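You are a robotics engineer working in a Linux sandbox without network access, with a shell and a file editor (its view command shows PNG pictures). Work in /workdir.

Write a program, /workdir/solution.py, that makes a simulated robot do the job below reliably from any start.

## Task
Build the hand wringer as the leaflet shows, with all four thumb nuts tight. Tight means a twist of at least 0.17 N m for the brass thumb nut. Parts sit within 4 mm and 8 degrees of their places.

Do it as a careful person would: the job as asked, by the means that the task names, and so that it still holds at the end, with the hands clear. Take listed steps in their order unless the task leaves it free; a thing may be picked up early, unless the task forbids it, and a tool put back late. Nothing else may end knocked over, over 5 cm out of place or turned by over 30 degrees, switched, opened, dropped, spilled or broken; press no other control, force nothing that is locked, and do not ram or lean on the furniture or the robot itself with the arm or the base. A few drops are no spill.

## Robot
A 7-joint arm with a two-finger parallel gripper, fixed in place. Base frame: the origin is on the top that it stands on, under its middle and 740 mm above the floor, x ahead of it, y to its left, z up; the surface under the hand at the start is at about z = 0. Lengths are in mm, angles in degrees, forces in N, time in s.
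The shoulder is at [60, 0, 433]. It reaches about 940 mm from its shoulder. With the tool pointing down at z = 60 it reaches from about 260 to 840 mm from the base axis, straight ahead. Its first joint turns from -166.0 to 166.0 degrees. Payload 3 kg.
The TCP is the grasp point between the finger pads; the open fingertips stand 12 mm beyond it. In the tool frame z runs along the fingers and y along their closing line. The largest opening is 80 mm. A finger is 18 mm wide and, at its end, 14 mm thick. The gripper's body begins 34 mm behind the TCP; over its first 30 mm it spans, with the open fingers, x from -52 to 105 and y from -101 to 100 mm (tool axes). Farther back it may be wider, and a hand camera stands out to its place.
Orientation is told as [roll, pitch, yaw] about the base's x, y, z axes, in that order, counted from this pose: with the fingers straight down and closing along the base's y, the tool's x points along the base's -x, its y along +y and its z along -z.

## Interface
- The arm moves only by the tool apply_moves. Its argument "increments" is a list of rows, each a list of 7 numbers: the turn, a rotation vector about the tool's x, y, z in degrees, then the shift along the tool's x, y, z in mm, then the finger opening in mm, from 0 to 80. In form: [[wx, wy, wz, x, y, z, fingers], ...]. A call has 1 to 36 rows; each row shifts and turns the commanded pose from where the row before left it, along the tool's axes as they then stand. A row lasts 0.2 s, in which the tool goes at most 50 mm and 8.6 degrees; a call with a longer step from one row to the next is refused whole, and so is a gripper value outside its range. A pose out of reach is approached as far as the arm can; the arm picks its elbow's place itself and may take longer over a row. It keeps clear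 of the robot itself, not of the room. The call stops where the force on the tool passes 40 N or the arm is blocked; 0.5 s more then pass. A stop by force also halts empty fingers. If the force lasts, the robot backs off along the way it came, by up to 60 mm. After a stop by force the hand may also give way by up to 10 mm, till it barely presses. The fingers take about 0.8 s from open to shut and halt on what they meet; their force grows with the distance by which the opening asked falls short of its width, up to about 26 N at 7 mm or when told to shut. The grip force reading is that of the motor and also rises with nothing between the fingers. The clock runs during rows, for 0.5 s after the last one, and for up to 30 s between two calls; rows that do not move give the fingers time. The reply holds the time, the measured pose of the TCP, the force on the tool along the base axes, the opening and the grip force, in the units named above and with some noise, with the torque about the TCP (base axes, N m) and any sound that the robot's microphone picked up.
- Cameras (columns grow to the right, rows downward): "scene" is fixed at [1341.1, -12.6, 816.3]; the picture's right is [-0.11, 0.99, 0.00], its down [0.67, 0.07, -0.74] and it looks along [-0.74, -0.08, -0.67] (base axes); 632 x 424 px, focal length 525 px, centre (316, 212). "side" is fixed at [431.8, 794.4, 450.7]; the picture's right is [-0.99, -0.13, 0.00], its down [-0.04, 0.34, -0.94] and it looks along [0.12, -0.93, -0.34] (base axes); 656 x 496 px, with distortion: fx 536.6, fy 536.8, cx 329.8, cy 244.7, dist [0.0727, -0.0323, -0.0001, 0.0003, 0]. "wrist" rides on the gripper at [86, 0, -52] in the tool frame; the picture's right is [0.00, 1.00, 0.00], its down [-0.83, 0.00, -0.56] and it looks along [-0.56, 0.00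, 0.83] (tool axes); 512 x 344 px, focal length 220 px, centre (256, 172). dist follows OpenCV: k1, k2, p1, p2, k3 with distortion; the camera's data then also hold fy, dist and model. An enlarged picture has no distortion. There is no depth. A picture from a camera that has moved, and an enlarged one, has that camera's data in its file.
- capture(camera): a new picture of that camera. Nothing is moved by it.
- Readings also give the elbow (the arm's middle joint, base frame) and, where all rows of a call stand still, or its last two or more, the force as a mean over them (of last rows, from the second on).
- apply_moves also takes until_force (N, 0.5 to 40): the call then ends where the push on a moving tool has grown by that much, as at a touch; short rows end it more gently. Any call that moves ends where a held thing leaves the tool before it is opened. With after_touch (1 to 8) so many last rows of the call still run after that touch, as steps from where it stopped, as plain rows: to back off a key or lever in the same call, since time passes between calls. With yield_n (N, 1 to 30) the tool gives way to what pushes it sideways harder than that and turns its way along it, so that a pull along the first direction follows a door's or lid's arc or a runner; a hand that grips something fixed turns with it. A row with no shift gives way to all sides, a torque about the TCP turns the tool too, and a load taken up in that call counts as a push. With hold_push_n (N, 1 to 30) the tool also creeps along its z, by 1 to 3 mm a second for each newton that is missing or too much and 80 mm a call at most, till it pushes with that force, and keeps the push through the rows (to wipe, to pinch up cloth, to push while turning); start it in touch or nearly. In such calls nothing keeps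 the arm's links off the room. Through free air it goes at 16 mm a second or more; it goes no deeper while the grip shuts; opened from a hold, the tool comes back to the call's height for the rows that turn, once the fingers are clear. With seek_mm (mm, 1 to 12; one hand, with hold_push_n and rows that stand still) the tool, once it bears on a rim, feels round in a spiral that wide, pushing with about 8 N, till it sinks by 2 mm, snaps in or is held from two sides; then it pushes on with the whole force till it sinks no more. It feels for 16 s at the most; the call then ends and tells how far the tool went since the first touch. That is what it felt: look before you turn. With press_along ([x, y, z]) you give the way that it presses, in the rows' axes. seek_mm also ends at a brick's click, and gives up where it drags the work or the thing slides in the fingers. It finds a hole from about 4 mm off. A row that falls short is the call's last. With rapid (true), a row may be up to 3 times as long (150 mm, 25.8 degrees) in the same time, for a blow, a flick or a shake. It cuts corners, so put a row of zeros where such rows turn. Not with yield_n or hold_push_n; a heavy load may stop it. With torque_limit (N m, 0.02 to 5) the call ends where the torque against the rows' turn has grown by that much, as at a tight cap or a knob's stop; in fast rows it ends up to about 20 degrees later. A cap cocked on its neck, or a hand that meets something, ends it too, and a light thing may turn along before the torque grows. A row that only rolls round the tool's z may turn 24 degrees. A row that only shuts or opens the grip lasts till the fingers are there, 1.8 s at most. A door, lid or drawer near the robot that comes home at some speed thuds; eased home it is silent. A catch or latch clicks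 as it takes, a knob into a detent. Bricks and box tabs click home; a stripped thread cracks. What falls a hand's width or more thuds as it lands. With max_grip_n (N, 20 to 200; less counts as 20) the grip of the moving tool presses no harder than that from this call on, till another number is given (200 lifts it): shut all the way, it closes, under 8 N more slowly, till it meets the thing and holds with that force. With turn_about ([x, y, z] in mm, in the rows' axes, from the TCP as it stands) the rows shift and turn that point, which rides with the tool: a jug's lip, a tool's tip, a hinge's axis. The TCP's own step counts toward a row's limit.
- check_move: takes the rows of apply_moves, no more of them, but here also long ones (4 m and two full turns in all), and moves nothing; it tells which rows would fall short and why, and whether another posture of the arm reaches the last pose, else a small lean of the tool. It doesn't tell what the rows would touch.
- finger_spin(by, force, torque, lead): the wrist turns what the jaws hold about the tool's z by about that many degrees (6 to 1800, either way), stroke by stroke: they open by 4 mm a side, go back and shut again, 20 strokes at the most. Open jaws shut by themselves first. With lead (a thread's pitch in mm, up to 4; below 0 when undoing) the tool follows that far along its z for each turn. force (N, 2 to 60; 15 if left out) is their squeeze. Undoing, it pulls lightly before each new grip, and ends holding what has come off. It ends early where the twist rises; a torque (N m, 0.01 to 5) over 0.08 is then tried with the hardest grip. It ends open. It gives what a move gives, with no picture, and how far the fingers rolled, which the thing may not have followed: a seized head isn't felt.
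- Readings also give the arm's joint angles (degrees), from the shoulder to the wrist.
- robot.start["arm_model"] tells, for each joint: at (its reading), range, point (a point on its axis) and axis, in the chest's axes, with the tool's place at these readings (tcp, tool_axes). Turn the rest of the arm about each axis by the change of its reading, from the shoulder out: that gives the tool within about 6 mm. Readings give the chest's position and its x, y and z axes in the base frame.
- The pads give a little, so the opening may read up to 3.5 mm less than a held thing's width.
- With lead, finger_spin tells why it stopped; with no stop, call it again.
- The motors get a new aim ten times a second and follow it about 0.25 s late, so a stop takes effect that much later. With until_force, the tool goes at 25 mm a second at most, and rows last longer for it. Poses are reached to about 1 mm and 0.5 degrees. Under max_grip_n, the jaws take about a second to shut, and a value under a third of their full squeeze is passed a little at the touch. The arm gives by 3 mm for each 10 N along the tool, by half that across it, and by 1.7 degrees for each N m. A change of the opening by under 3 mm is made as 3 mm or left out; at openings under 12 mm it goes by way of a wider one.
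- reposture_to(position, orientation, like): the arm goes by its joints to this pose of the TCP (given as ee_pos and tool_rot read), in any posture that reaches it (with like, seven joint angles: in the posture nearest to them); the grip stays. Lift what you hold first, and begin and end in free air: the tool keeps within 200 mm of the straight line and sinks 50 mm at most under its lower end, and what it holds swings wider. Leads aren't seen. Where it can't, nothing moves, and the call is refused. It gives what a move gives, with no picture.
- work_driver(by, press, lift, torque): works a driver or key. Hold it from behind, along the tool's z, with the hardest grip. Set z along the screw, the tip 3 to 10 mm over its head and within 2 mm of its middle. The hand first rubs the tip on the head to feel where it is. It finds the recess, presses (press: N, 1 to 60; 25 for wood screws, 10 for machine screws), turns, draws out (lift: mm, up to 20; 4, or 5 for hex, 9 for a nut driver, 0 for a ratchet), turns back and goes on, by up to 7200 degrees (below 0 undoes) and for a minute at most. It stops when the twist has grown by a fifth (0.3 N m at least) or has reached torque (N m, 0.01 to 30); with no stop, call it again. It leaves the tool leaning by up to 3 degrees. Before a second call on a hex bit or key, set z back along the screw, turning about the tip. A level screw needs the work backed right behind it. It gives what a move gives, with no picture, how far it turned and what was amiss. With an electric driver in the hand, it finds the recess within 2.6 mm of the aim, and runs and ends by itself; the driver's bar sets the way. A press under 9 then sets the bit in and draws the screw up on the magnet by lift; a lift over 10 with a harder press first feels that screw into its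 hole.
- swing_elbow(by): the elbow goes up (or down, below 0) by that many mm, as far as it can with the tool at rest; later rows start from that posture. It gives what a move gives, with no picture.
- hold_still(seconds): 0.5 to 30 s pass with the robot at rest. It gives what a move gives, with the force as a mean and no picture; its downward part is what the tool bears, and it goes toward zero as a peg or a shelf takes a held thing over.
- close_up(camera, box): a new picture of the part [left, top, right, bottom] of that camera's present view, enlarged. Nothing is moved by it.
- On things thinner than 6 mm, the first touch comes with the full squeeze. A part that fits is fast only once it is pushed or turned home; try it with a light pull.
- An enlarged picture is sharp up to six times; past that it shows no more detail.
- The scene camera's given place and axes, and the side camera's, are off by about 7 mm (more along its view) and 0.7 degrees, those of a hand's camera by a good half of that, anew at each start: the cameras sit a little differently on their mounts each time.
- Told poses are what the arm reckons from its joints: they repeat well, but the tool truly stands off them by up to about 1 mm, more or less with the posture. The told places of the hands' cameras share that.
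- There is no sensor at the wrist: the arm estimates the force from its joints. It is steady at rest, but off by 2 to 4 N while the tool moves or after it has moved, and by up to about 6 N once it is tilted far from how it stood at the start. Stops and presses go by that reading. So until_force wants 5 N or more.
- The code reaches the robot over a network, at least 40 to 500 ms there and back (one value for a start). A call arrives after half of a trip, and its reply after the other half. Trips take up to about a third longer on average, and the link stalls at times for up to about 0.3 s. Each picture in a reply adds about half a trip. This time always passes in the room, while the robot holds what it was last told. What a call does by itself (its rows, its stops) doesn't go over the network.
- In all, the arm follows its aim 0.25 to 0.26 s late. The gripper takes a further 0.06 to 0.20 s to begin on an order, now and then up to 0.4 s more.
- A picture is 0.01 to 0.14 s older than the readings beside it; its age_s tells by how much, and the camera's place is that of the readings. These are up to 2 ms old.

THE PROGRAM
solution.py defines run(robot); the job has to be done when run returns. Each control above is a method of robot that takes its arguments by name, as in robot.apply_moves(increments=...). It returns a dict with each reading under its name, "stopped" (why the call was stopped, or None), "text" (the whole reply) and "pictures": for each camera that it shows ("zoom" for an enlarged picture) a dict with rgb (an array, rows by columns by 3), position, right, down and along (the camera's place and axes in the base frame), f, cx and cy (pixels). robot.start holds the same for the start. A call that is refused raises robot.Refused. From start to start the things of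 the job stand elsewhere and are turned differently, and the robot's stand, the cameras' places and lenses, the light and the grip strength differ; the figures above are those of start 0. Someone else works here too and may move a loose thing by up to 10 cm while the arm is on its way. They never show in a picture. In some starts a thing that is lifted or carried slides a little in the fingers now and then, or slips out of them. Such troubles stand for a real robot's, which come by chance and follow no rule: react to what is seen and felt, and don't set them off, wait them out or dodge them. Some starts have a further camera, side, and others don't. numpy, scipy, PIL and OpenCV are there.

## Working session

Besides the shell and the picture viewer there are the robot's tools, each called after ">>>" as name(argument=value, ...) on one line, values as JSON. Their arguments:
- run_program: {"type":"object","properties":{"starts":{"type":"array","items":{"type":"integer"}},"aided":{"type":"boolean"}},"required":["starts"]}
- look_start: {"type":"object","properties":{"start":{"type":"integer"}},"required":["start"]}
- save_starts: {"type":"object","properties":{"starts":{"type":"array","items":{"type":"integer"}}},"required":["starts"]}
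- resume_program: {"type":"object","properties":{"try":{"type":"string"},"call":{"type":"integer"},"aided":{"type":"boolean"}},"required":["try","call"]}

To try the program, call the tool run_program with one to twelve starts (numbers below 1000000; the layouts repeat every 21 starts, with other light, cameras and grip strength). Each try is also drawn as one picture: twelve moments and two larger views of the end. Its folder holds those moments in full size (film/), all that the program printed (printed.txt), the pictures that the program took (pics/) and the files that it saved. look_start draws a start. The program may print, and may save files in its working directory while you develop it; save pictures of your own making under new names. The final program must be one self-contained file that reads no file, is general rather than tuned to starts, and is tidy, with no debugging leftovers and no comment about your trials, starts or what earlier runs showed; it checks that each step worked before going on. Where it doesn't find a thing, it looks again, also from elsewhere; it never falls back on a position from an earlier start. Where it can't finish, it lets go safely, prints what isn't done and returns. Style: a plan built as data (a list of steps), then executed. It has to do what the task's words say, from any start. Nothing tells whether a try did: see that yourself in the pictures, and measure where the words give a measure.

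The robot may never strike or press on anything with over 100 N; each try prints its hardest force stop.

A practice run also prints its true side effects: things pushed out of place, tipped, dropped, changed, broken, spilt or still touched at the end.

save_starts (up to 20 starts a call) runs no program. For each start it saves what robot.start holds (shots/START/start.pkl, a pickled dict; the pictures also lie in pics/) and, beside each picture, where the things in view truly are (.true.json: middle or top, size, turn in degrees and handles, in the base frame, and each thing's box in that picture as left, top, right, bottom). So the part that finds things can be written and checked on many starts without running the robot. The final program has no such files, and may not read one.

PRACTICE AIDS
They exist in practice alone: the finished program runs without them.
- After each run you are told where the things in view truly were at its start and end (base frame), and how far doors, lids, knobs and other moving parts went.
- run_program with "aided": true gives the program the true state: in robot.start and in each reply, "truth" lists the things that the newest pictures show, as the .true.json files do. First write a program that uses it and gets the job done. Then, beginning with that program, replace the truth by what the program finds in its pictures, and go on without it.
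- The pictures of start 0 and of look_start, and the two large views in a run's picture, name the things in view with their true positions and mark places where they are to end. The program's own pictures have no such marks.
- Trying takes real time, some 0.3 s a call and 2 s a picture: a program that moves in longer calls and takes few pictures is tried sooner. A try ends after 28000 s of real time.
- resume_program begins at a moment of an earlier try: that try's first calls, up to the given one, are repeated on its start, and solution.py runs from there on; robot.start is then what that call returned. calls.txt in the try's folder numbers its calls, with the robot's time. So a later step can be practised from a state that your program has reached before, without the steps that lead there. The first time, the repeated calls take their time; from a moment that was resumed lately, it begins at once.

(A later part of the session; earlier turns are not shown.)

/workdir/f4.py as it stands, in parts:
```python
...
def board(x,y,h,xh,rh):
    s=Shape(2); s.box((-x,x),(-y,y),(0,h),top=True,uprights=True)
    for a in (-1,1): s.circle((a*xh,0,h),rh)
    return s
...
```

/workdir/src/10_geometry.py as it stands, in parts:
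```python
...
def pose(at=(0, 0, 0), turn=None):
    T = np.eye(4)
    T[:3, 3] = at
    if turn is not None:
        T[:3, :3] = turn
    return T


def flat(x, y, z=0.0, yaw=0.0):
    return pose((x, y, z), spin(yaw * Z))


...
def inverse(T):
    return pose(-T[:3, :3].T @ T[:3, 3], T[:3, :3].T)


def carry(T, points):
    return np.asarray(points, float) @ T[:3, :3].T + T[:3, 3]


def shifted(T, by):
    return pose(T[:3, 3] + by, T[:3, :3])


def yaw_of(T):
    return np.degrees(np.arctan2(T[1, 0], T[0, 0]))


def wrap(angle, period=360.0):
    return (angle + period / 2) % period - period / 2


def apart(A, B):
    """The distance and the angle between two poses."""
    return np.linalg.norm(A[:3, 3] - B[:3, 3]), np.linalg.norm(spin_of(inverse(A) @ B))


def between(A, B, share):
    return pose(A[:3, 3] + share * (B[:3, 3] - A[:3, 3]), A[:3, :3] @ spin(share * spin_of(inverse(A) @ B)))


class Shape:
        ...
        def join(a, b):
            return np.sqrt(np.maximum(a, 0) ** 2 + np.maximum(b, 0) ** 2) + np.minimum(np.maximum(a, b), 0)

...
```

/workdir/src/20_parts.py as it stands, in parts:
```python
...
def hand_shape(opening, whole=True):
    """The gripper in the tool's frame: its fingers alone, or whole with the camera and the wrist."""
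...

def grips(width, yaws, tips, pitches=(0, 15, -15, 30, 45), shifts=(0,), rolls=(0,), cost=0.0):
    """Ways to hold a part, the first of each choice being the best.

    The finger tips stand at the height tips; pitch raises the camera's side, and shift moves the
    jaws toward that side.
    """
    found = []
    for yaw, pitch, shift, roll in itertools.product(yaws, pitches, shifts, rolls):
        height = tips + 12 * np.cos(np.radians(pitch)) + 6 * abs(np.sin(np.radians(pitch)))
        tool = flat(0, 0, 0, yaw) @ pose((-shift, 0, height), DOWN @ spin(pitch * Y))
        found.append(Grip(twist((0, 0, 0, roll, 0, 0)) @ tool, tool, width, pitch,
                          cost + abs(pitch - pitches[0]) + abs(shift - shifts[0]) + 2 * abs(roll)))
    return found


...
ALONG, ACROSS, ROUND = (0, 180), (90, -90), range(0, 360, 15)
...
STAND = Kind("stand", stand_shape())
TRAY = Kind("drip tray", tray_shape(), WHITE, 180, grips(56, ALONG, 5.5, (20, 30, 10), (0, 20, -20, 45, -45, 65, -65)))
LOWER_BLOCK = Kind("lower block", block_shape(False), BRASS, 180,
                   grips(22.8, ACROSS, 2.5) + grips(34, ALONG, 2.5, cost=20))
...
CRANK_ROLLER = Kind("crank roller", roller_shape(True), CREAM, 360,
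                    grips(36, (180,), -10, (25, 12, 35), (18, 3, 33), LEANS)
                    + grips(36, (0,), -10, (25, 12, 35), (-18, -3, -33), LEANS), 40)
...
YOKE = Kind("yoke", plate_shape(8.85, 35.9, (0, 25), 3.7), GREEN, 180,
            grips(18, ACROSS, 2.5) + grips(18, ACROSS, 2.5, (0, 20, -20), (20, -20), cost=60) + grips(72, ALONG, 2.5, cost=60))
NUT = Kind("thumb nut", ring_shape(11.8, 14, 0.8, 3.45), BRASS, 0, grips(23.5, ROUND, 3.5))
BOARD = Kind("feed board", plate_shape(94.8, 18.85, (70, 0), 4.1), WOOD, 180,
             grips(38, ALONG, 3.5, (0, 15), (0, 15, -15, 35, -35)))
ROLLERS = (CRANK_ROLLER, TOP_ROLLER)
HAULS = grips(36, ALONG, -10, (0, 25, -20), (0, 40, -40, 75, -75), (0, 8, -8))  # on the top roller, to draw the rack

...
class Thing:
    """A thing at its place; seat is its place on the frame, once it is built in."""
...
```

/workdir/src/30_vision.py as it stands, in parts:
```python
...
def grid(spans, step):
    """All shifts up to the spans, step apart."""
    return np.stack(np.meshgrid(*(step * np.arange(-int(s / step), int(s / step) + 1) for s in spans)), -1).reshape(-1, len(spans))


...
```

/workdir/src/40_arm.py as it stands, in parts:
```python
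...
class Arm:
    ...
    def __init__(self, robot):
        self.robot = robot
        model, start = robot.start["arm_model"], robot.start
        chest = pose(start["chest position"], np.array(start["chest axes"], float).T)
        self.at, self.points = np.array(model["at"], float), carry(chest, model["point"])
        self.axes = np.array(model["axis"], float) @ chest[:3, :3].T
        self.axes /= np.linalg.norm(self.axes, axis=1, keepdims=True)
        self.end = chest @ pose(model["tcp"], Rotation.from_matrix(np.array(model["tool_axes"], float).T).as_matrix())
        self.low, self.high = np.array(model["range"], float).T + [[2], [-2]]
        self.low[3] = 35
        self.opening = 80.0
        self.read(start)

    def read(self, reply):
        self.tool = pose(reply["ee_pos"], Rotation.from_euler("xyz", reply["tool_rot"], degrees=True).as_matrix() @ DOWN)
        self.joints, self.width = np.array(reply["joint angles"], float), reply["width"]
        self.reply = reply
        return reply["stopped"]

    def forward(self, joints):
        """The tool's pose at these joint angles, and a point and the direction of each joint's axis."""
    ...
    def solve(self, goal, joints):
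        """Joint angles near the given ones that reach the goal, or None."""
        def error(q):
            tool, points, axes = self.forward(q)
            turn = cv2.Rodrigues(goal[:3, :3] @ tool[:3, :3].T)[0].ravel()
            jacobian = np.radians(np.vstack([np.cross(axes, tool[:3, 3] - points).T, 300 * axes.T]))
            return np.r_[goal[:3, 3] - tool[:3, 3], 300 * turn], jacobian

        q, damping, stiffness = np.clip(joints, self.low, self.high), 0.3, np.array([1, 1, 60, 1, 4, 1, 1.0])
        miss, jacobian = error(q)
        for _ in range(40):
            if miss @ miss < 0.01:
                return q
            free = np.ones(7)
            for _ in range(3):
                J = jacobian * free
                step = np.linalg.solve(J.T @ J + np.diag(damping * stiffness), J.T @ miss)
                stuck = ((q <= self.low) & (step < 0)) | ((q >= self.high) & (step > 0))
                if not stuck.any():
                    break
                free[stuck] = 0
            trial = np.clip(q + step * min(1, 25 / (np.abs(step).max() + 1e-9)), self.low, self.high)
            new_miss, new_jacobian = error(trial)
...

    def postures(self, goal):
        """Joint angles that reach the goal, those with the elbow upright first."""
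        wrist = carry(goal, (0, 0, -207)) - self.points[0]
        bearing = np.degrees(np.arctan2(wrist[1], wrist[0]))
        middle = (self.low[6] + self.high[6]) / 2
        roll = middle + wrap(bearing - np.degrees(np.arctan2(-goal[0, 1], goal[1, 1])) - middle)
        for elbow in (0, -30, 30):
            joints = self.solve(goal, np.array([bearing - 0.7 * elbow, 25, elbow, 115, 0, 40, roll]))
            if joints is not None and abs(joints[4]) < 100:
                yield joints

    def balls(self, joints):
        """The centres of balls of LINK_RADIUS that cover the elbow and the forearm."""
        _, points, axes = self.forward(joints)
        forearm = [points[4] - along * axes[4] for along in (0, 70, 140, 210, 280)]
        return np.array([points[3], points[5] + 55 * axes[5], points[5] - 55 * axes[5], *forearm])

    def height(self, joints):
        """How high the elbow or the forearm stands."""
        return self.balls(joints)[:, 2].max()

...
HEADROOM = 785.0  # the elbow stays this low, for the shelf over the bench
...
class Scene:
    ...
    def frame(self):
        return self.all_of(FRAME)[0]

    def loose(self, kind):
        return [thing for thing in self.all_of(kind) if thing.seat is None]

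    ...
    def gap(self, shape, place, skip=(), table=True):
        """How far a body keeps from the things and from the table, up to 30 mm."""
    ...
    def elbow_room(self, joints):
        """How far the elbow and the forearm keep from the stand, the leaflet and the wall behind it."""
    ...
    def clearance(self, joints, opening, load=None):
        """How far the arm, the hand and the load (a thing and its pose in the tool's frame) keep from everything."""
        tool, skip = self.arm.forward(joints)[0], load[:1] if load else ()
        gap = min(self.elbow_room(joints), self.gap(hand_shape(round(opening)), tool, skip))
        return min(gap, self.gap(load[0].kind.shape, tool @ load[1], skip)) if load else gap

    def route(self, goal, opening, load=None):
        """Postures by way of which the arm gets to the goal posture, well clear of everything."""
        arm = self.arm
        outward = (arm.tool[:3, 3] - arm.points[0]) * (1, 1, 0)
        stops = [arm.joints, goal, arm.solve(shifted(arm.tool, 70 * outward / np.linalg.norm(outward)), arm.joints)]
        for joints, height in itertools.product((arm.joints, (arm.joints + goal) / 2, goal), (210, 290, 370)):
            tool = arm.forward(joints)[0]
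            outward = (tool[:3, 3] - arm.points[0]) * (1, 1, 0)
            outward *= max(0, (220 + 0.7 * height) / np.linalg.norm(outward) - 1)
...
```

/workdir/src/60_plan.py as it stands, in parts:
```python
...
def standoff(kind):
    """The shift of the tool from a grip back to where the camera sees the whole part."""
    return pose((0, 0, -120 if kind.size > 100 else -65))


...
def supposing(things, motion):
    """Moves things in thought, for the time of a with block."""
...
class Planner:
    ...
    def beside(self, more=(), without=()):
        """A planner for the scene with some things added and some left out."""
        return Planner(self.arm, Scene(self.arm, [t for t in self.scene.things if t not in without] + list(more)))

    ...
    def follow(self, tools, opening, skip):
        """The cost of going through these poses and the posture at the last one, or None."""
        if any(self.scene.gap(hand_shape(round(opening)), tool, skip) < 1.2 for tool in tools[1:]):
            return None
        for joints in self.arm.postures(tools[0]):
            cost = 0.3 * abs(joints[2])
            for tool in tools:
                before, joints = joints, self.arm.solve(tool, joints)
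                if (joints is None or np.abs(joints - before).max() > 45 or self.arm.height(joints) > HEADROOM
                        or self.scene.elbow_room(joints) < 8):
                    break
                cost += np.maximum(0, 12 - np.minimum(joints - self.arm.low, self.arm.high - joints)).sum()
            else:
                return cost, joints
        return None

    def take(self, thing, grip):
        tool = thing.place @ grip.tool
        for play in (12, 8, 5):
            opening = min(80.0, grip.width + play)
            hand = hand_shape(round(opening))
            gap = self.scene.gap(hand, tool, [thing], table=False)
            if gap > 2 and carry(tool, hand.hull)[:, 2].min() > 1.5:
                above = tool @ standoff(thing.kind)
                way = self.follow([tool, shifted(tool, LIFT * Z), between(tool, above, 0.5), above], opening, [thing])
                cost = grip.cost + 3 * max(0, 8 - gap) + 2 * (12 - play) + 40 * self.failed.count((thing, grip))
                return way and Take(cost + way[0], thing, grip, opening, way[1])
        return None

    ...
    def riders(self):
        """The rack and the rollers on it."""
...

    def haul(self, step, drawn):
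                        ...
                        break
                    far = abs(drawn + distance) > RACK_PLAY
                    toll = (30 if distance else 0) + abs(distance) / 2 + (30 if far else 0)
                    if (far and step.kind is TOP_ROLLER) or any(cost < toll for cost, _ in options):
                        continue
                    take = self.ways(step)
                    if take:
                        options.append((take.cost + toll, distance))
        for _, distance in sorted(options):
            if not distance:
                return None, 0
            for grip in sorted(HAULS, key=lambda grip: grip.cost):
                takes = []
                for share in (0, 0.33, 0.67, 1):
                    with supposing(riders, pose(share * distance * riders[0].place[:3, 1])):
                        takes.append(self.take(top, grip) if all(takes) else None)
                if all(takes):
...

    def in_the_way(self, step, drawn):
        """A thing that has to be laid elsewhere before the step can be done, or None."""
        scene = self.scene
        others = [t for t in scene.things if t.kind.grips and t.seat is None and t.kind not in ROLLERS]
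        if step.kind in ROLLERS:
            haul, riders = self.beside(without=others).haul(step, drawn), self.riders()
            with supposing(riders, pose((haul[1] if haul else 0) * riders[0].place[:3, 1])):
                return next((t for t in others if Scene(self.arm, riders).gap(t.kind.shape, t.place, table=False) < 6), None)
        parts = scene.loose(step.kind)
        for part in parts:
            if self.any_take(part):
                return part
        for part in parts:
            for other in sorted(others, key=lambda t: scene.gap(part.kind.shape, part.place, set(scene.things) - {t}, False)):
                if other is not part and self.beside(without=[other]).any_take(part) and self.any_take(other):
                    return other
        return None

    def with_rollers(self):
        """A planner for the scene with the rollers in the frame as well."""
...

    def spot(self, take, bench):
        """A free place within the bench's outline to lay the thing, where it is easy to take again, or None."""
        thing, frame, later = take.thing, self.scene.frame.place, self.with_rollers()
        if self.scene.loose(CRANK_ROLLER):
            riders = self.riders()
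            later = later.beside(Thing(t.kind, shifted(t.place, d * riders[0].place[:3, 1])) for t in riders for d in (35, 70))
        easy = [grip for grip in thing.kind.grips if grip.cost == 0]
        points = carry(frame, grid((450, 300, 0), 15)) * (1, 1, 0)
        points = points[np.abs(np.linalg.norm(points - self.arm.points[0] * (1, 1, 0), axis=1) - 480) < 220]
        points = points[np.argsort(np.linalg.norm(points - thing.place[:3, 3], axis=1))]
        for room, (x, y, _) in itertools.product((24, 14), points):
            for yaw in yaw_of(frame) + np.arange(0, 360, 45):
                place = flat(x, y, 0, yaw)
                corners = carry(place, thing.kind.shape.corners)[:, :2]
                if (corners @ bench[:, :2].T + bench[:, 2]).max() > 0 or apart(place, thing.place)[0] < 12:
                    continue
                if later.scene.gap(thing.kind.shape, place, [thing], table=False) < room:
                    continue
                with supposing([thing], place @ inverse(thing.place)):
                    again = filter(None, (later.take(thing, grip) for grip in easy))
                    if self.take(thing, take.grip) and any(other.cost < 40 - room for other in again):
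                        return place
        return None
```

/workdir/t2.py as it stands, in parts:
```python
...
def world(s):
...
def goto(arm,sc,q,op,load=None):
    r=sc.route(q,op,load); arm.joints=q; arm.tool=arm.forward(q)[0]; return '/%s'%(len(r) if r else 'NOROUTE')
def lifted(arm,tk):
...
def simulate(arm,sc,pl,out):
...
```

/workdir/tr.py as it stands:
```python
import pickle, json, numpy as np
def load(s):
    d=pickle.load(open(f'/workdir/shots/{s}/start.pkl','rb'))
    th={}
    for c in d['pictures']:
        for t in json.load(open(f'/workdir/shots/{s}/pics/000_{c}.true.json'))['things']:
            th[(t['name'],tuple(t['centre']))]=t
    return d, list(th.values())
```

```bash
cd /workdir && python3 - <<'EOF'
p='src/40_arm.py'; s=open(p).read()
a=s.index("    def route(self")
s=s[:a]+'''    def climb(self, joints, height, room):
        """Postures on a way of straight lines from this one up to the height, or None; room tells a posture's clearance."""
        arm = self.arm
        tool = arm.forward(joints)[0]
        outward = (tool[:3, 3] - arm.points[0]) * (1, 1, 0)
        outward /= np.linalg.norm(outward)
        rise, wanted = (height - tool[2, 3]) * Z, min(10, room(joints) - 1)
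        bends = [(), (rise / 3,), (rise * 2 / 3,), (40 * outward,), (80 * outward,)]
        for bend, out in itertools.product(bends, (0, 40, 80, 130)):
            corners, postures = [tool, *(shifted(tool, shift) for shift in (*bend, rise + out * outward))], [joints]
            for a, b in zip(corners, corners[1:]):
                count, q = int(apart(a, b)[0] / 12) + 1, postures[-1]
                for k in range(count):
                    q = arm.solve(between(a, b, (k + 1) / count), q)
                    if q is None or abs(q[2] - joints[2]) > 15 or room(q) < wanted:
                        break
                else:
                    postures.append(q)
                    continue
                break
            else:
                return postures
        return None

    def route(self, goal, opening, load=None):
        """A way to the goal posture: postures to slide up through, and postures to swing to and slide down through."""
        arm = self.arm

        def room(joints):
            return self.clearance(joints, opening, load)

        @functools.cache
        def column(end, height):
            joints = (arm.joints, goal)[end]
            if not height:
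                return [joints] if room(joints) > 14 else None
            return self.climb(joints, height, room) if arm.forward(joints)[0][2, 3] < height - 20 else None

        def swing_is_free(a, b):
            floor = min(arm.forward(a)[0][2, 3], arm.forward(b)[0][2, 3]) - 40
            count = int(np.abs((b - a) * (1, 1, 1, 1, 0.6, 0.6, 0.4)).max() / 1.5) + 2
            ends = np.array([room(a), room(b)])
            for share in sorted(np.arange(1, count) / count, key=lambda s: abs(s - 0.5)):
                joints = a + share * (b - a)
                wanted = min(22, (ends - 2 + count * np.array([share, 1 - share])).min())
                if arm.forward(joints)[0][2, 3] < floor or arm.height(joints) > HEADROOM + 4 or room(joints) < wanted:
                    return False
            return True

        for heights in sorted(itertools.product((0, 215, 290, 370), repeat=2), key=lambda pair: (max(pair), sum(pair))):
            up, down = column(0, heights[0]), column(1, heights[1])
            if up and down and swing_is_free(up[-1], down[-1]):
                return up[1:], down[::-1]
        return None
'''
open(p,'w').write(s)
p='t2.py'; s=open(p).read()
s=s.replace("(len(r) if r else 'NOROUTE')","('%d%d'%(len(r[0]),len(r[1])-1) if r else 'NOROUTE')")
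open(p,'w').write(s)
EOF
export OMP_NUM_THREADS=1 OPENBLAS_NUM_THREADS=1; (timeout 570 python3 t2.py 'range(0,10)' > v/o1.txt 2>&1 &  timeout 570 python3 t2.py 'range(10,20)' > v/o2.txt 2>&1; wait); cat v/o1.txt v/o2.txt | sed 's#/[0-9][0-9]##g'
```

```text
0 dr50 lo13 lo11 [haul 80 c36] cr4 [haul -45 c20] to7 up36 up68 ru4 ru5 yo23 yo8 th9 <thumb nut [296.  46.]>[240.  -0.] th15 - - fe23 fe28 33s
1 dr13 lo13 lo13 [haul 30 c0] cr43 to9 up17 up10 ru4 ru5 yo7 yo69 th7 <thumb nut [295.  43.]>[255.   0.]/NOROUTE th14 - - fe17 <feed board [ -73. -133.]>[ -45. -165.] fe24 25s
2 <drip tray [ 384. -158.]>[ 15. 135.] dr29 lo13 lo26 cr3 to3 up11 up24 ru4 ru18 yo22 YOKE![222. 156.] <thumb nut [196.  69.]>[120. 120.]/NOROUTE th16/NOROUTE <thumb nut [277. -80.]>[ 240. -120.] th24 - - fe16 <feed board [ -90. -122.]>[-105. -150.] fe13 20s
3 <NOSPOT drip tray> DRIP TRAY![ 98. 281.] lo13 lo21 <yoke [254. -28.]>[ 345. -120.] <thumb nut [174.   3.]>[210. -45.] cr5 to3 up12 up70/NOROUTE/NOROUTE ru4 ru27 yo9 YOKE![216. 152.] th13 <thumb nut [193. 120.]>[105. 120.]/NOROUTE th20 - - fe19 fe47 23s
4 <NOSPOT drip tray> DRIP TRAY![214.  83.] lo13 <lower block [ 362. -130.]>[ 240. -240.] lo12 cr48 to13 up11 up11 ru13 ru38 yo14 yo39/NOROUTE/NOROUTE th32 th48 - - fe16 fe14 24s
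5 <drip tray [428.  70.]>[390.  15.] dr14 lo13 lo23 <feed board [ -56. -165.]>[  -0. -150.] [haul 60 c16] cr42 [haul -25 c0] to3 up11 up19 ru4 ru4 yo19 yo6 th3 <thumb nut [279. 136.]>[210. 105.] th14 - - fe18 fe13 63s
6 <drip tray [338.  32.]>[ 45. 135.] dr12 lo15 lo30 [haul 70 c0] cr7 [haul -35 c0] to3 up11 <upper block [ 239. -183.]>[ 180. -210.] up32 ru45 RUBBER BUFFER![181.  22.] yo48 yo98 th1 th58 - - fe16 fe44 26s
7 dr49 lo13 lo14 [haul 90 c56] cr29 [haul -55 c40] to14 up11 up22 ru4 ru4 yo2 yo8 th2 <thumb nut [340. -87.]>[ 285. -105.] th15 - - fe14 fe59 36s
8 dr37 lo13 lo15 CRANK ROLLER![ 780. -471.] to37 up11 <upper block [186.  -0.]>[180. -60.] up17 ru4 ru9 yo6 yo8 th0 th13 - - fe17 fe48 31s
9 dr32 lo13 lo37 [haul 95 c36] cr6 [haul -60 c20] to4 up11 <upper block [177. -48.]>[180. -75.] up22 ru4 ru4 yo7 yo9 th13 th43 - - fe45 <feed board [ -54. -127.]>[ -30. -135.] fe12 21s
10 <NOSPOT drip tray> DRIP TRAY![102. 287.] lo15 lo15 cr22 to5 up13 up17 ru4 ru4 yo7 yo70 th46 <thumb nut [333. -74.]>[ 270. -135.] th12 - - fe15 fe14 23s
11 dr19 lo13 lo11 [haul 35 c0] cr23 to14 up11 up11 ru6 ru46 yo24 yo61 th25 <thumb nut [274. 132.]>[135. 120.] th9 - - fe18 fe14 20s
12 dr25 lo13 lo22 [haul 35 c0] cr45 to4 up20 up44 ru4 ru27 yo28 yo50 th61/NOROUTE/NOROUTE <thumb nut [205. 125.]>[120. 120.] th24 - - fe19 fe19 28s
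13 dr41 lo13 lo14 CRANK ROLLER![ 810. -424.] TOP ROLLER![ 748. -389.] up10 up40 ru4 ru4 yo5 yo65 th21 th24 - - fe17 fe13 46s
14 dr16 lo13 lo10 [haul 35 c25] cr39 to17 up11 up10 ru4 ru4 yo4 yo11 th11 <thumb nut [339.  73.]>[315.   0.] th14 - - fe15 fe28 31s
15 <NOSPOT drip tray> DRIP TRAY![222.  -5.] lo12 <feed board [ -28. -122.]>[ 180. -195.] lo66 [haul 45 c16] cr53 [haul -10 c0] to16 up11 up12 ru4 ru14 yo5 yo21 th4 th19 - - fe15 fe14 35s
16 dr30 lo13 lo12 CRANK ROLLER![ 725. -552.] to17 up31 up11 ru4 ru35 yo7 yo34 th2 th4 - - fe17 fe62 35s
17 <drip tray [473. -58.]>[-165.  150.] dr13 lo13 lo38 [haul 20 c20] cr5 to5 up23 <upper block [176. -63.]>[180. -75.] up20 ru4 ru11 yo23 yo51 th0 THUMB NUT![182. -62.] - - fe32 fe14 16s
18 <NOSPOT drip tray> DRIP TRAY![213. 110.] lo11 lo13 [haul 25 c60] cr45 [haul -30 c60] to3 up12 up66/NOROUTE/NOROUTE ru6 ru7 yo8 yo107 th15 THUMB NUT![208. -27.] - - fe17 fe44 30s
19 <NOSPOT drip tray> DRIP TRAY![115. 286.] lo13 lo10 [haul 35 c0] cr42 to4 up11 up10 ru4 ru4 yo3 yo21 th10 <thumb nut [349. 100.]>[315.  45.] th15 - - fe14 fe13 30s
```

```bash
cd /workdir && cat > t3.py <<'EOF'
from t2 import *
import collections
def why(arm,sc,pl,t,g,play=8):
    tool=t.place@g.tool; h=hand_shape(round(min(80,g.width+play)))
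    if carry(tool,h.hull)[:,2].min()<1.5: return 'table'
    b=[o.kind.name[:6] for o in sc.things if o is not t and h.gap(o.kind.shape,inverse(tool)@o.place,5)<2]
    if b: return '+'.join(sorted(set(b)))
    q=next(arm.postures(tool),None)
    if q is None: return 'ik'
    if sc.elbow_room(q)<8: return 'elbow'
    if pl.take(t,g): return 'OK'
    ab=tool@standoff(t.kind)
    for n,T in (('lift',shifted(tool,30*Z)),('above',ab)):
        b=[o.kind.name[:6] for o in sc.things if o is not t and h.gap(o.kind.shape,inverse(T)@o.place,5)<1.2]
        if b: return n+':'+b[0]
        if arm.solve(T,q) is None: return n+':ik'
    return 'other'
if __name__=='__main__':
  for s,k,at in eval(sys.argv[1]):
    arm,sc,pl=world(s); t=min(sc.loose(k),key=lambda t:np.linalg.norm(t.place[:2,3]-at)); print('==',s,k.name,t.place[:2,3],'yaw',round(yaw_of(t.place)),'frame',carry(inverse(sc.frame.place),t.place[:3,3])[:2].round())
    if k is TRAY:
        for y in (0,180):
            for p in (-20,0,20,30,45):
                print(' ',y,p,[why(arm,sc,pl,t,grips(56,(y,),5.5,(p,),(sh,))[0]) for sh in (-80,-45,0,45,80)])
    else:
        w=k.grips[0].width
        for p in (0,15,30,40,48):
            print(' ',p,dict(collections.Counter(why(arm,sc,pl,t,grips(w,(y,),3,(p,))[0]) for y in (ROUND if not k.period else ACROSS))))
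EOF
python3 t3.py '[(3,TRAY,(0,0)),(4,TRAY,(0,0)),(10,TRAY,(0,0)),(15,TRAY,(0,0)),(18,TRAY,(0,0)),(19,TRAY,(0,0)),(2,YOKE,(222,156)),(3,YOKE,(216,152)),(6,BUFFER,(181,22)),(17,NUT,(182,-62)),(18,NUT,(208,-27))]' | tr -d "'"
```

```text
== 3 drip tray [ 98. 281.] yaw -79 frame [381. -91.]
  0 -20 [stand, stand, OK, OK, OK]
  0 0 [stand, stand, OK, OK, OK]
  0 20 [stand, stand, stand, ik, ik]
  0 30 [stand, stand, stand, ik, ik]
  0 45 [stand, stand, stand, stand, stand]
  180 -20 [ik, stand, stand, stand, stand]
  180 0 [OK, stand, stand, stand, stand]
  180 20 [OK, OK, stand, stand, stand]
  180 30 [OK, OK, OK, stand, stand]
  180 45 [OK, OK, OK, stand, stand]
== 4 drip tray [214.  83.] yaw -133 frame [ 440. -105.]
  0 -20 [stand, stand, stand, OK, OK]
  0 0 [stand, stand, stand, ik, other]
  0 20 [stand, stand, stand, stand, ik]
  0 30 [stand, stand, stand, stand, stand]
  0 45 [stand, stand, stand, stand, stand]
  180 -20 [ik, stand, stand, stand, stand]
  180 0 [other, ik, stand, stand, stand]
  180 20 [OK, OK, stand, stand, stand]
  180 30 [OK, OK, stand, stand, stand]
  180 45 [OK, OK, stand, stand, stand]
== 10 drip tray [102. 287.] yaw -97 frame [ 399. -212.]
  0 -20 [stand, stand, OK, OK, OK]
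  0 0 [stand, stand, OK, OK, OK]
  0 20 [stand, stand, stand, ik, ik]
  0 30 [stand, stand, stand, ik, ik]
  0 45 [stand, stand, stand, stand, stand]
  180 -20 [ik, stand, stand, stand, stand]
  180 0 [OK, stand, stand, stand, stand]
  180 20 [OK, OK, stand, stand, stand]
  180 30 [OK, OK, OK, stand, stand]
  180 45 [OK, OK, OK, stand, stand]
== 15 drip tray [222.  -5.] yaw -116 frame [414.  66.]
  0 -20 [stand, stand, stand, stand, OK]
  0 0 [stand, stand, stand, stand, ik]
  0 20 [stand, stand, stand, stand, stand]
  0 30 [leafle+stand, stand, stand, stand, stand]
  0 45 [leafle+stand, leafle+stand, stand, stand, stand]
  180 -20 [stand, stand, stand, stand, stand]
  180 0 [ik, stand, stand, stand, stand]
  180 20 [OK, stand, stand, stand, stand]
  180 30 [OK, OK, stand, stand, stand]
  180 45 [OK, OK, stand, stand, stand]
== 18 drip tray [213. 110.] yaw -129 frame [467. -48.]
  0 -20 [stand, stand, stand, OK, OK]
  0 0 [stand, stand, stand, stand, OK]
  0 20 [stand, stand, stand, stand, stand]
  0 30 [stand, stand, stand, stand, stand]
  0 45 [stand, stand, stand, stand, stand]
  180 -20 [stand, stand, stand, stand, stand]
  180 0 [OK, stand, stand, stand, stand]
  180 20 [OK, OK, stand, stand, stand]
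  180 30 [OK, OK, stand, stand, stand]
  180 45 [OK, OK, stand, stand, stand]
== 19 drip tray [115. 286.] yaw -114 frame [461.   9.]
  0 -20 [stand, stand, OK, OK, OK]
  0 0 [stand, stand, OK, OK, OK]
  0 20 [stand, stand, stand, ik, ik]
  0 30 [stand, stand, stand, ik, ik]
  0 45 [stand, stand, stand, stand, stand]
  180 -20 [ik, stand, stand, stand, stand]
  180 0 [OK, stand, stand, stand, stand]
  180 20 [OK, OK, stand, stand, stand]
  180 30 [OK, OK, OK, stand, stand]
  180 45 [OK, OK, OK, OK, stand]
== 2 yoke [222. 156.] yaw -102 frame [253. -20.]
  0 {stand: 1, ik: 1}
  15 {stand: 2}
  30 {other: 1, stand: 1}
  40 {table: 2}
  48 {table: 2}
== 3 yoke [216. 152.] yaw -81 frame [255.  30.]
  0 {stand: 1, ik: 1}
  15 {stand: 2}
  30 {other: 1, stand: 1}
  40 {table: 2}
  48 {table: 2}
== 6 rubber buffer [181.  22.] yaw 0 frame [ 334. -113.]
  0 {stand: 24}
  15 {stand: 24}
  30 {stand: 22, table: 2}
  40 {table: 24}
  48 {table: 24}
== 17 thumb nut [182. -62.] yaw 0 frame [348.  91.]
  0 {stand: 24}
  15 {stand: 24}
  30 {stand: 22, table: 2}
  40 {table: 24}
  48 {table: 24}
== 18 thumb nut [208. -27.] yaw 0 frame [375.  54.]
  0 {stand: 21, ik: 3}
  15 {stand: 24}
  30 {stand: 22, table: 2}
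  40 {table: 24}
  48 {table: 24}
```

```bash
cd /workdir && python3 - <<'EOF'
p='src/20_parts.py'; s=open(p).read()
s=s.replace("pitches=(0, 15, -15, 30, 45)","pitches=(0, 15, -15, 30, 40, 48, 55)")
s=s.replace("+ 6 * abs(np.sin","+ 9 * abs(np.sin")
s=s.replace("grips(56, ALONG, 5.5, (20, 30, 10), (0, 20, -20, 45, -45, 65, -65))","grips(56, ALONG, 4.5, (20, 30, 10, 42), (0, 10, 27, -15, -28, -45, -65))")
s=s.replace("grips(18, ACROSS, 2.5) + grips(18, ACROSS, 2.5, (0, 20, -20), (20, -20), cost=60) + grips(72, ALONG, 2.5, cost=60))","grips(18, ACROSS, 2.5) + grips(18, ACROSS, 2.5, shifts=(24, -24), cost=60) + grips(72, ALONG, 2.5, cost=60))")
s=s.replace("(0, 25, -20), (0, 40, -40, 75, -75), (0, 8, -8))","(0, 20, -15, 35), (0, 25, -25, 48, -48, 89, -89), (0, 7, -7, 14, -14))")
open(p,'w').write(s)
p='src/60_plan.py'; s=open(p).read()
a=s.index("        for _, distance in sorted(options):"); b=s.index("    def in_the_way")
s=s[:a]+'''        for share, (_, distance) in itertools.product((1, 0.5), sorted(options)):
            if not distance:
                return None, 0
            for grip in sorted(HAULS, key=lambda grip: grip.cost):
                takes = []
                for part in (0, 1, 0.33, 0.67):
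                    with supposing(riders, pose(part * share * distance * riders[0].place[:3, 1])):
                        takes.append(self.take(top, grip) if all(takes) else None)
                if all(takes):
                    return takes[0]._replace(opening=min(take.opening for take in takes)), share * distance
        return None

'''+s[b:]
a=s.index("        easy = [grip"); 
s=s[:a]+'''        points = carry(frame, grid((450, 300, 0), 15)) * (1, 1, 0)
        points = points[np.abs(np.linalg.norm(points - self.arm.points[0] * (1, 1, 0), axis=1) - 480) < 220]
        points = points[np.argsort(np.linalg.norm(points - thing.place[:3, 3], axis=1))][3:]
        on_table = [flat(x, y, 0, yaw_of(frame) + yaw) for x, y, _ in points for yaw in range(0, 360, 45)]
        on_table = [place for place in on_table
                    if (carry(place, thing.kind.shape.corners[::2])[:, :2] @ bench[:, :2].T + bench[:, 2]).max() < 0]
        on_boards = [(board.place @ flat(0, 0, 10, yaw), board) for board in self.scene.loose(BOARD) if board is not thing
                     for yaw in (0, 180)]
        for room, places in ((24, zip(on_table, itertools.repeat(None))), (14, on_boards),
                             (14, zip(on_table, itertools.repeat(None)))):
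            for place, under in places:
                if later.scene.gap(thing.kind.shape, place, [thing, under], table=False) < room:
                    continue
                with supposing([thing], place @ inverse(thing.place)):
                    again = filter(None, (later.take(thing, grip) for grip in thing.kind.grips if grip.cost == 0))
                    if self.take(thing, take.grip) and any(other.cost < 40 - room for other in again):
                        return place
        return None
'''
open(p,'w').write(s)
p='src/40_arm.py'; s=open(p).read()
s=s.replace("bends = [(), (rise / 3,), (rise * 2 / 3,), (40 * outward,), (80 * outward,)]","bends = [(), (rise / 3,), (rise * 2 / 3,), (-60 * tool[:3, 2],), (40 * outward,), (80 * outward,)]")
open(p,'w').write(s)
EOF
python3 t3.py '[(2,YOKE,(222,156)),(3,YOKE,(216,152)),(6,BUFFER,(181,22)),(17,NUT,(182,-62)),(18,NUT,(208,-27))]' | tr -d "'"
cat > t8.py <<'EOF'
import t2
from t2 import *
g0=t2.goto
def goto(arm,sc,q,op,load=None):
    q0=arm.joints.copy(); T0=arm.tool
    r=g0(arm,sc,q,op,load)
    if 'NO' in r:
        room=lambda j:sc.clearance(j,op,load); I=inverse(sc.frame.place)
        for j in (q0,q):
            T=arm.forward(j)[0]
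            print('  ',j.round(),T[:3,3].round(),'fr',carry(I,T[:3,3]).round(),'z',(I@T)[:3,2].round(2),'room %.1f'%room(j),'elb %.1f'%sc.elbow_room(j),[bool(sc.climb(j,h,room)) for h in (215,290,370)],load and load[0].kind.name)
    return r
t2.goto=goto
for s in eval(sys.argv[1]):
    out=[]; simulate(*world(s),out); print(s,' '.join(out),flush=True)
EOF
export OMP_NUM_THREADS=1 OPENBLAS_NUM_THREADS=1; (timeout 570 python3 t8.py '[1,2,3,4,6,8]' > v/o1.txt 2>&1 &  timeout 570 python3 t8.py '[10,12,15,16,17,18,19]' > v/o2.txt 2>&1; wait); cat v/o1.txt v/o2.txt | sed 's#/[0-9][0-9]##g'
```

```text
== 2 yoke [222. 156.] yaw -102 frame [253. -20.]
  0 {stand: 1, ik: 1}
  15 {stand: 2}
  30 {OK: 1, stand: 1}
  40 {frame: 1, stand: 1}
  48 {frame: 1, stand: 1}
== 3 yoke [216. 152.] yaw -81 frame [255.  30.]
  0 {stand: 1, ik: 1}
  15 {stand: 2}
  30 {OK: 1, stand: 1}
  40 {frame: 1, stand: 1}
  48 {frame+thumb : 1, stand: 1}
== 6 rubber buffer [181.  22.] yaw 0 frame [ 334. -113.]
  0 {stand: 24}
  15 {stand: 24}
  30 {stand: 24}
  40 {stand: 24}
  48 {OK: 3, stand: 21}
== 17 thumb nut [182. -62.] yaw 0 frame [348.  91.]
  0 {stand: 24}
  15 {stand: 24}
  30 {stand: 24}
  40 {stand: 24}
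  48 {OK: 4, stand: 17, leafle+stand: 3}
== 18 thumb nut [208. -27.] yaw 0 frame [375.  54.]
  0 {stand: 21, ik: 3}
  15 {stand: 24}
  30 {stand: 24}
  40 {OK: 5, stand: 17, leafle+stand: 2}
  48 {OK: 5, stand: 13, leafle+stand: 6}
1 dr13 lo13 lo13 [haul 30 c0] cr42 to9 up17 up10 ru4 ru5 yo7 yo69 th7 <thumb nut [295.  43.]>[255.   0.] th13 - - fe17 fe74
   [ 83.  35.   0. 142.   9.  44.   1.] [ 76. 277.  49.] fr [ 384. -158.   49.] z [ 0.26  0.62 -0.74] room 23.0 elb 144.3 [True, True, True] drip tray
   [  98.   53.  -39.  141.   19.  -25. -130.] [441. 361. 119.] fr [  11. -197.  119.] z [-0.67 -0.01 -0.74] room 30.0 elb 106.3 [True, False, False] drip tray
2 <drip tray [ 384. -158.]>[ -70. -198.]/NOROUTE dr17 lo13 lo26 cr3 to3 up11 up24 ru4 ru18 yo22 yo39 <thumb nut [196.  69.]>[195. -60.] th19 <thumb nut [277. -80.]>[ 240. -120.] th24 - - fe16 fe81
   [ 17.  24.   0. 128.   0.  28. -69.] [584. 156. 184.] fr [-112.    0.  184.] z [-0. -0. -1.] room 30.0 elb 214.3 [True, True, True] None
   [ 48.  27.   2. 157.  16.  -4. 113.] [305. 261.  83.] fr [173. -85.  83.] z [ 0. -0. -1.] room 30.0 elb 142.7 [False, False, False] None
   [ 46.  34.   3. 154.  13.  -9. 115.] [305. 261.  49.] fr [173. -85.  49.] z [-0.  0. -1.] room 25.5 elb 113.5 [False, False, False] upper block
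   [ 30.   2.   0. 165.   0.  13. -56.] [360. 172. 184.] fr [112.   0. 184.] z [-0. -0. -1.] room 18.9 elb 124.4 [True, True, True] upper block
3 <NOSPOT drip tray> DRIP TRAY![ 98. 281.] lo13 lo21 <thumb nut [174.   3.]>[ 120. -120.] cr6 to3 up12 up70/NOROUTE/NOROUTE ru4 ru24 yo39 yo47 th3 <thumb nut [193. 120.]>[105. 120.] th20 - - fe19 fe45
4 <drip tray [ 440. -105.]>[ -72. -218.] dr17 lo13 <lower block [ 362. -130.]>[ 240. -240.] lo12 cr47 to13 up11 up11 ru13 ru35 yo14 yo35 th30 th48 - - fe16 fe14
6 <drip tray [338.  32.]>[-180.  180.] dr16 lo15 lo30 [haul 70 c0] cr7 [haul -35 c0] to3 up11 <upper block [ 239. -183.]>[ 180. -210.] up32 ru43 <rubber buffer [ 334. -113.]>[ 165. -150.] ru22 yo44 yo97 th1 th58 - - fe16 fe44
8 dr37 lo13 lo15 <feed board [ -78. -134.]>[ -15. -135.] [haul 55 c76] cr42 [haul -20 c25] to32 up11 <upper block [186.  -0.]>[180. -60.] up17 ru4 ru9 yo6 yo8 th0 th13 - - fe17 fe13
10 <drip tray [ 399. -212.]>[ -37. -215.] dr13 lo13 lo15 cr22 to5 up13 up17 ru4 ru4 yo7 yo69 th46 <thumb nut [333. -74.]>[ 270. -135.] th13 - - fe15 fe14
   [-16.   8.  -1. 152. -34.  45. -23.] [ 375. -145.  182.] fr [112.   0. 182.] z [-0.    0.5  -0.87] room 30.0 elb 193.9 [True, True, True] None
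   [-11.  28. -15. 172. -20. -20.  -5.] [294. -95.  80.] fr [199.  37.  80.] z [ 0.  0. -1.] room 21.2 elb 36.9 [False, False, False] None
   [-10.  39. -15. 168. -21. -27.  -3.] [294. -95.  46.] fr [199.  37.  46.] z [-0. -0. -1.] room 21.3 elb 28.0 [False, False, False] thumb nut
   [-34.  26.  -0. 125.  -0.  29.  81.] [ 524. -314.  180.] fr [-112.  -25.  180.] z [-0. -0. -1.] room 15.0 elb 196.5 [True, True, True] thumb nut
12 dr25 lo13 lo22 [haul 35 c0] cr44 to4 up20 up44 ru4 ru24 yo28 yo36 th60/NOROUTE/NOROUTE <thumb nut [205. 125.]>[120. 120.] th24 - - fe19 fe19
15 <NOSPOT drip tray> DRIP TRAY![222.  -5.] lo12 <feed board [ -28. -122.]>[ 180. -195.] lo66 [haul 45 c14] cr51 [haul -10 c0] to16 up11 up12 ru4 ru14 yo5 yo21 th4 th19 - - fe15 fe14
16 dr30 lo13 lo12 [haul 60 c43] cr46 [haul -25 c25] to29 up31 up11 ru4 ru32 yo7 yo34 th2 th4 - - fe17 fe62
17 <drip tray [473. -58.]>[   2. -222.] dr18 lo13 lo38 [haul 20 c20] cr8 to5 up23 <upper block [176. -63.]>[180. -90.] up10 ru4 ru11 yo23 yo34 th0 <thumb nut [348.  91.]>[225. -30.] th11 - - fe33 fe14
   [  53.   56.  -43.  136.   20.  -17. -125.] [605. -48. 119.] fr [  75. -207.  119.] z [-0.67  0.02 -0.74] room 30.0 elb 242.9 [True, False, False] None
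   [-16.  53.   1.  78.  10.  66.  24.] [ 709. -156.  142.] fr [ -74. -202.  142.] z [ 0.34 -0.01 -0.94] room 30.0 elb 320.6 [True, True, True] None
   [-31.  34.   0. 110.   0.  37. -77.] [ 596. -327.  184.] fr [-112.    0.  184.] z [-0. -0. -1.] room 30.0 elb 210.1 [True, True, True] None
   [ -7.  27. -14. 172. -19. -19. -40.] [305. -74.  83.] fr [273.  20.  83.] z [ 0. -0. -1.] room 30.0 elb 41.2 [False, False, False] None
   [ -6.  37. -14. 168. -19. -26. -38.] [305. -74.  49.] fr [273.  20.  49.] z [-0. -0. -1.] room 24.3 elb 32.9 [False, False, False] upper block
   [-25.   9.   0. 154.   0.  17. -71.] [ 434. -171.  184.] fr [112.   0. 184.] z [-0. -0. -1.] room 18.9 elb 173.8 [True, True, True] upper block
18 <drip tray [467. -48.]>[ -33. -203.] dr17/NOROUTE lo13 lo12 [haul 25 c45] cr47 [haul -30 c45] to3 up12 up66/NOROUTE/NOROUTE ru6 ru7 yo8 yo35 th14 <thumb nut [375.  54.]>[255. -30.] th15 - - fe14 fe44
19 <drip tray [461.   9.]>[  43. -206.] dr18 lo13 lo10 [haul 35 c0] cr41 to4 up11 up10 ru4 ru4 yo3 yo21 th10 <thumb nut [349. 100.]>[315.  45.] th15 - - fe15 fe13
```

```bash
cd /workdir && python3 - <<'EOF'
p='src/40_arm.py'; s=open(p).read()
a=s.index("    def postures(self"); b=s.index("    def balls")
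s=s[:a]+'''    def posture(self, goal):
        """Joint angles that reach the goal with the elbow upright, or None."""
        wrist = carry(goal, (0, 0, -207)) - self.points[0]
        bearing = np.degrees(np.arctan2(wrist[1], wrist[0]))
        middle = (self.low[6] + self.high[6]) / 2
        roll = middle + wrap(bearing - np.degrees(np.arctan2(-goal[0, 1], goal[1, 1])) - middle)
        return self.solve(goal, np.array([bearing, 25, 0, 115, 0, 40, roll]))

'''+s[b:]
s=s.replace('''        """Joint angles near the given ones that reach the goal, or None."""''','''        """Joint angles near the given ones that reach the goal with the elbow upright, or None."""''')
s=s.replace('''        q, damping, stiffness = np.clip(joints, self.low, self.high), 0.3, np.array([1, 1, 60, 1, 4, 1, 1.0])
''','''        q, damping, stiffness = np.clip(joints, self.low, self.high), 0.3, np.array([1, 1, 1, 1, 4, 1, 1.0])
        q[0], q[2] = q[0] + q[2] * np.cos(np.radians(q[1])), 0
''')
s=s.replace('''            free = np.ones(7)
''','''            free = np.array([1, 1, 0, 1, 1, 1, 1.0])
''')
s=s.replace("if q is None or abs(q[2] - joints[2]) > 15 or room(q) < wanted:","if q is None or room(q) < wanted:")
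s=s.replace("        self.low[3] = 35\n","        self.low[3], self.low[4], self.high[4] = 35, -100, 100\n")
open(p,'w').write(s)
p='src/60_plan.py'; s=open(p).read()
a=s.index("        for joints in self.arm.postures(tools[0]):"); b=s.index("    def take(self")
s=s[:a]+'''        cost, joints = 0.0, None
        for tool in tools:
            joints = self.arm.posture(tool) if joints is None else self.arm.solve(tool, joints)
            if joints is None or self.scene.elbow_room(joints) < 8:
                return None
            play = np.minimum(joints - self.arm.low, self.arm.high - joints)
            if play[6] < 4:
                return None
            cost += np.maximum(0, 12 - play).sum()
        return cost, joints

'''+s[b:]
s=s.replace('''    def spot(self, take, bench):
        """A free place within the bench's outline to lay the thing, where it is easy to take again, or None."""
        thing, frame, later = take.thing, self.scene.frame.place, self.with_rollers()
        if self.scene.loose(CRANK_ROLLER):
            riders = self.riders()
            later = later.beside(Thing(t.kind, shifted(t.place, d * riders[0].place[:3, 1])) for t in riders for d in (35, 70))
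''','''    def spot(self, take, bench):
        """A free place within the bench's outline to lay the thing, where it is easy to take again, or None."""
        thing, frame, later = take.thing, self.scene.frame.place, self
        if self.scene.loose(CRANK_ROLLER) and thing.kind not in (TRAY, LOWER_BLOCK):
            riders = self.riders()
            later = self.with_rollers().beside(Thing(t.kind, shifted(t.place, distance * riders[0].place[:3, 1]))
                                               for t in riders for distance in (35, 70))
''')
s=s.replace('''                    if self.take(thing, take.grip) and any(''','''                    down = self.take(thing, take.grip)
                    if down and down.cost < take.grip.cost + 50 - room and any(''')
open(p,'w').write(s)
EOF
sed -i 's/next(arm.postures(tool),None)/arm.posture(tool)/' t3.py t6.py
export OMP_NUM_THREADS=1 OPENBLAS_NUM_THREADS=1; (timeout 570 python3 t8.py 'range(10)' > v/o1.txt 2>&1 &  timeout 570 python3 t8.py 'range(10,20)' > v/o2.txt 2>&1; wait); cat v/o1.txt v/o2.txt | sed 's#/[0-9][0-9]##g; s/  */ /g'
```

```text
0 dr54 lo13 lo11 [haul 80 c25] cr7 [haul -45 c20] to1 up36 <upper block [ 74. -110.]>[ 60. -120.] up18 ru4 ru5 yo22 yo15 th9 <thumb nut [296. 46.]>[240. -0.] th15 - - fe22 fe28
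1 dr12 lo13 lo13 [haul 30 c0] cr42 to8 up17 up10 ru4 ru5 yo7 yo69 th7 <thumb nut [295. 43.]>[255. 0.] th13 - - fe14 fe69
2 <drip tray [ 384. -158.]>[-90. 150.] dr12 lo13 lo26 cr2 to2 up11 up24 ru4 ru18 yo21 yo37 <thumb nut [196. 69.]>[195. -60.] th19 <thumb nut [277. -80.]>[ 240. -120.] th24 - - fe14 fe73
3 <NOSPOT drip tray> DRIP TRAY![ 98. 281.] lo13 lo21 <thumb nut [174. 3.]>[ 120. -120.] cr6 to2 up12 <upper block [173. -85.]>[ 180. -105.] up21 ru4 ru22 yo37 yo46 th3 <thumb nut [193. 120.]>[105. 120.] th20 - - fe16 fe45
4 <drip tray [ 440. -105.]>[-105. 225.] dr22 lo13 <lower block [ 362. -130.]>[ 240. -240.] lo13 [haul 15 c20] cr25 to5 up11 up11 ru13 ru26 yo12 yo33 th28 th48 - - fe16 fe13
5 <drip tray [428. 70.]>[405. 0.] dr12 lo13 lo23 <feed board [ -56. -165.]>[ -0. -150.] [haul 60 c14] cr38 [haul -25 c0] to2 up11 up19 ru4 ru4 yo17 yo5 th3 <thumb nut [279. 136.]>[210. 105.] th14 - - fe16 fe13
6 <drip tray [338. 32.]>[-180. 180.] dr15 lo15 lo32 <yoke [222. 5.]>[210. 105.] [haul 70 c0] cr6 [haul -35 c0] to3 up11 <upper block [ 239. -183.]>[ 180. -210.] up32 ru31 <rubber buffer [ 334. -113.]>[ 165. -150.] ru21 yo9 yo94 th1 th57 - - fe16 fe43
7 dr63 lo13 lo14 [haul 90 c54] cr33 [haul -55 c25] to14 up11 up22 ru4 ru4 yo2 yo8 th2 <thumb nut [340. -87.]>[ 285. -105.] th16 - - fe15 fe58
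8 dr33 lo13 lo12 <upper block [186. -0.]>[225. -45.] <feed board [ -78. -134.]>[ -15. -135.] [haul 55 c76] cr43 [haul -20 c25] to28 up11 up14 ru4 ru9 yo7 yo8 th0 th13 - - fe13 fe13
9 dr40 lo13 lo37 <upper block [177. -48.]>[180. -75.] [haul 95 c29] cr5 [haul -60 c15] to3 up11 up19 ru4 ru4 yo6 yo9 th13 th43 - - fe42 fe80
10 <drip tray [ 399. -212.]>[ -37. -215.] dr12 lo13 lo14 cr26 to5 up13 up15 ru4 ru4 yo7 yo67 th46 <thumb nut [333. -74.]>[ 270. -135.] th13 - - fe15 fe13
11 dr15 lo13 lo11 [haul 15 c0] cr38 to4 up11 up11 ru6 ru35 yo18 yo33 th25 <thumb nut [274. 132.]>[225. -15.] th13 - - fe14 fe13
12 dr19 lo13 lo22 <thumb nut [199. 37.]>[195. -60.] [haul 35 c0] cr43 to3 up20 up44 ru4 ru23 yo18 yo34 th5 <thumb nut [205. 125.]>[120. 120.] th24 - - fe16 fe18
13 dr62 lo13 lo10 CRANK ROLLER![ 810. -424.] TOP ROLLER![ 748. -389.] up10 up40 ru4 ru8 yo5 yo65 th21 th24 - - fe14 fe13
14 dr15 lo13 lo10 [haul 35 c25] cr35 to16 up11 up11 ru4 ru4 yo4 yo11 th11 <thumb nut [339. 73.]>[315. 0.] th14 - - fe14 fe28
15 <NOSPOT drip tray> DRIP TRAY![222. -5.] lo12 <feed board [ -28. -122.]>[ 180. -195.] <lower block [ 95. -120.]>[ 75. -120.] lo23 [haul 45 c14] cr53 [haul -10 c0] to20 up11 up12 ru4 ru14 yo5 yo21 th4 th19 - - fe13 fe13
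16 dr23 lo13 lo12 [haul 60 c53] cr45 [haul -25 c25] to24 up31 up11 ru4 ru24 yo3 yo21 th3 th3 - - fe15 fe59
17 <drip tray [473. -58.]>[-165. 150.] dr13 lo13 lo34 [haul 20 c20] cr7 to5 up23 <upper block [176. -63.]>[180. -90.] up10 ru4 ru11 yo18 yo33 th0 <thumb nut [348. 91.]>[225. -30.] th11 - - fe31 fe13
18 <NOSPOT drip tray> DRIP TRAY![213. 110.] lo11 lo13 [haul 25 c45] cr41 [haul -30 c45] to3 up12 <upper block [273. 20.]>[270. -75.] up20 ru6 ru12 yo8 yo42 th16 <thumb nut [375. 54.]>[255. -30.] th15 - - fe16 fe43
19 <drip tray [461. 9.]>[ 43. -206.] dr18 lo13 lo10 [haul 35 c0] cr39 to4 up11 up10 ru4 ru4 yo3 yo17 th9 <thumb nut [349. 100.]>[315. 45.] th15 - - fe14 fe13
```

```bash
cd /workdir && python3 - <<'EOF'
p='src/60_plan.py'; s=open(p).read()
a=s.index("        on_table = [flat(x, y, 0")
s=s[:a]+'''        yaws = (0, 180, 90, 270, 45, 135, 225, 315)
        places = [(flat(x, y, 0, yaw_of(frame) + yaw), None) for x, y, _ in points for yaw in yaws]
        if thing.kind is TRAY:
            places[:0] = [(board.place @ flat(0, 0, 10, yaw), board) for yaw in yaws for board in self.scene.loose(BOARD)]
        for room, (place, under) in itertools.product((24, 14), places):
            corners = carry(place, thing.kind.shape.corners)[:, :2]
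            if not under and ((corners @ bench[:, :2].T + bench[:, 2]).max() > 0
                              or later.scene.gap(thing.kind.shape, place, [thing], table=False) < room):
                continue
            if under and later.scene.gap(thing.kind.shape, place, [thing, *self.scene.loose(BOARD)], table=False) < 10:
                continue
            with supposing([thing], place @ inverse(thing.place)):
                down = self.take(thing, take.grip)
                again = filter(None, (later.take(thing, grip) for grip in thing.kind.grips if grip.cost == 0))
                if down and down.cost < take.grip.cost + 55 - room and any(other.cost < 48 - room for other in again):
                    return place
        return None
'''
open(p,'w').write(s)
EOF
export OMP_NUM_THREADS=1 OPENBLAS_NUM_THREADS=1; (timeout 570 python3 t8.py '[2,3,4,5,6]' > v/o1.txt 2>&1 &  timeout 570 python3 t8.py '[10,15,17,18,19]' > v/o2.txt 2>&1; wait); cat v/o1.txt v/o2.txt | sed 's#/[0-9][0-9]##g; s/  */ /g' | cut -c1-150
```

```text
2 <drip tray [ 384. -158.]>[ -70. -198.] dr23 lo13 lo26 cr2 to2 up11 up24 ru4 ru18 yo21 yo37 <thumb nut [196. 69.]>[195. -60.] th19 <thumb nut [277. -
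3 <drip tray [381. -91.]>[ -71. -226.] dr12 lo13 lo21 <thumb nut [174. 3.]>[120. 120.] cr7 to2 up12 <upper block [173. -85.]>[ 180. -105.] up21 ru4 ru
4 <drip tray [ 440. -105.]>[ -72. -218.] dr25 lo13 <lower block [ 362. -130.]>[ 315. -165.] lo32 [haul 15 c20] cr25 to5 up11 up11 ru13 ru26 yo12 yo33 
5 <drip tray [428. 70.]>[ -38. -227.] dr25 lo13 lo23 <feed board [ -56. -165.]>[ -0. -150.] [haul 60 c14] cr38 [haul -25 c0] to2 up11 up19 ru4 ru4 yo1
6 <drip tray [338. 32.]>[ -89. -197.] dr12 lo15 lo32 <yoke [222. 5.]>[210. 105.] [haul 70 c0] cr6 [haul -35 c0] to3 up11 <upper block [ 239. -183.]>[ 
10 <drip tray [ 399. -212.]>[ -37. -215.] dr12 lo13 lo14 cr26 to5 up13 up15 ru4 ru4 yo7 yo67 th46 <thumb nut [333. -74.]>[ 285. -135.] th20 - - fe15 f
15 <drip tray [414. 66.]>[ -35. -184.] dr22 lo13 <feed board [ -28. -122.]>[ 180. -195.] <lower block [ 95. -120.]>[ 75. -120.] lo23 [haul 45 c14] cr5
17 <drip tray [473. -58.]>[ 2. -222.] dr18 lo13 lo34 [haul 20 c20] cr7 to5 up23 <upper block [176. -63.]>[180. -90.] up10 ru4 ru11 yo18 yo33 th0 <thum
18 <drip tray [467. -48.]>[ -33. -203.] dr25 lo13 lo12 [haul 25 c45] cr41 [haul -30 c45] to3 up12 <upper block [273. 20.]>[270. -75.] up20 ru6 ru12 yo
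19 <drip tray [461. 9.]>[ 43. -206.] dr18 lo13 lo10 [haul 35 c0] cr39 to4 up11 up10 ru4 ru4 yo3 yo17 th9 <thumb nut [349. 100.]>[330. 45.] th20 - - fe
```

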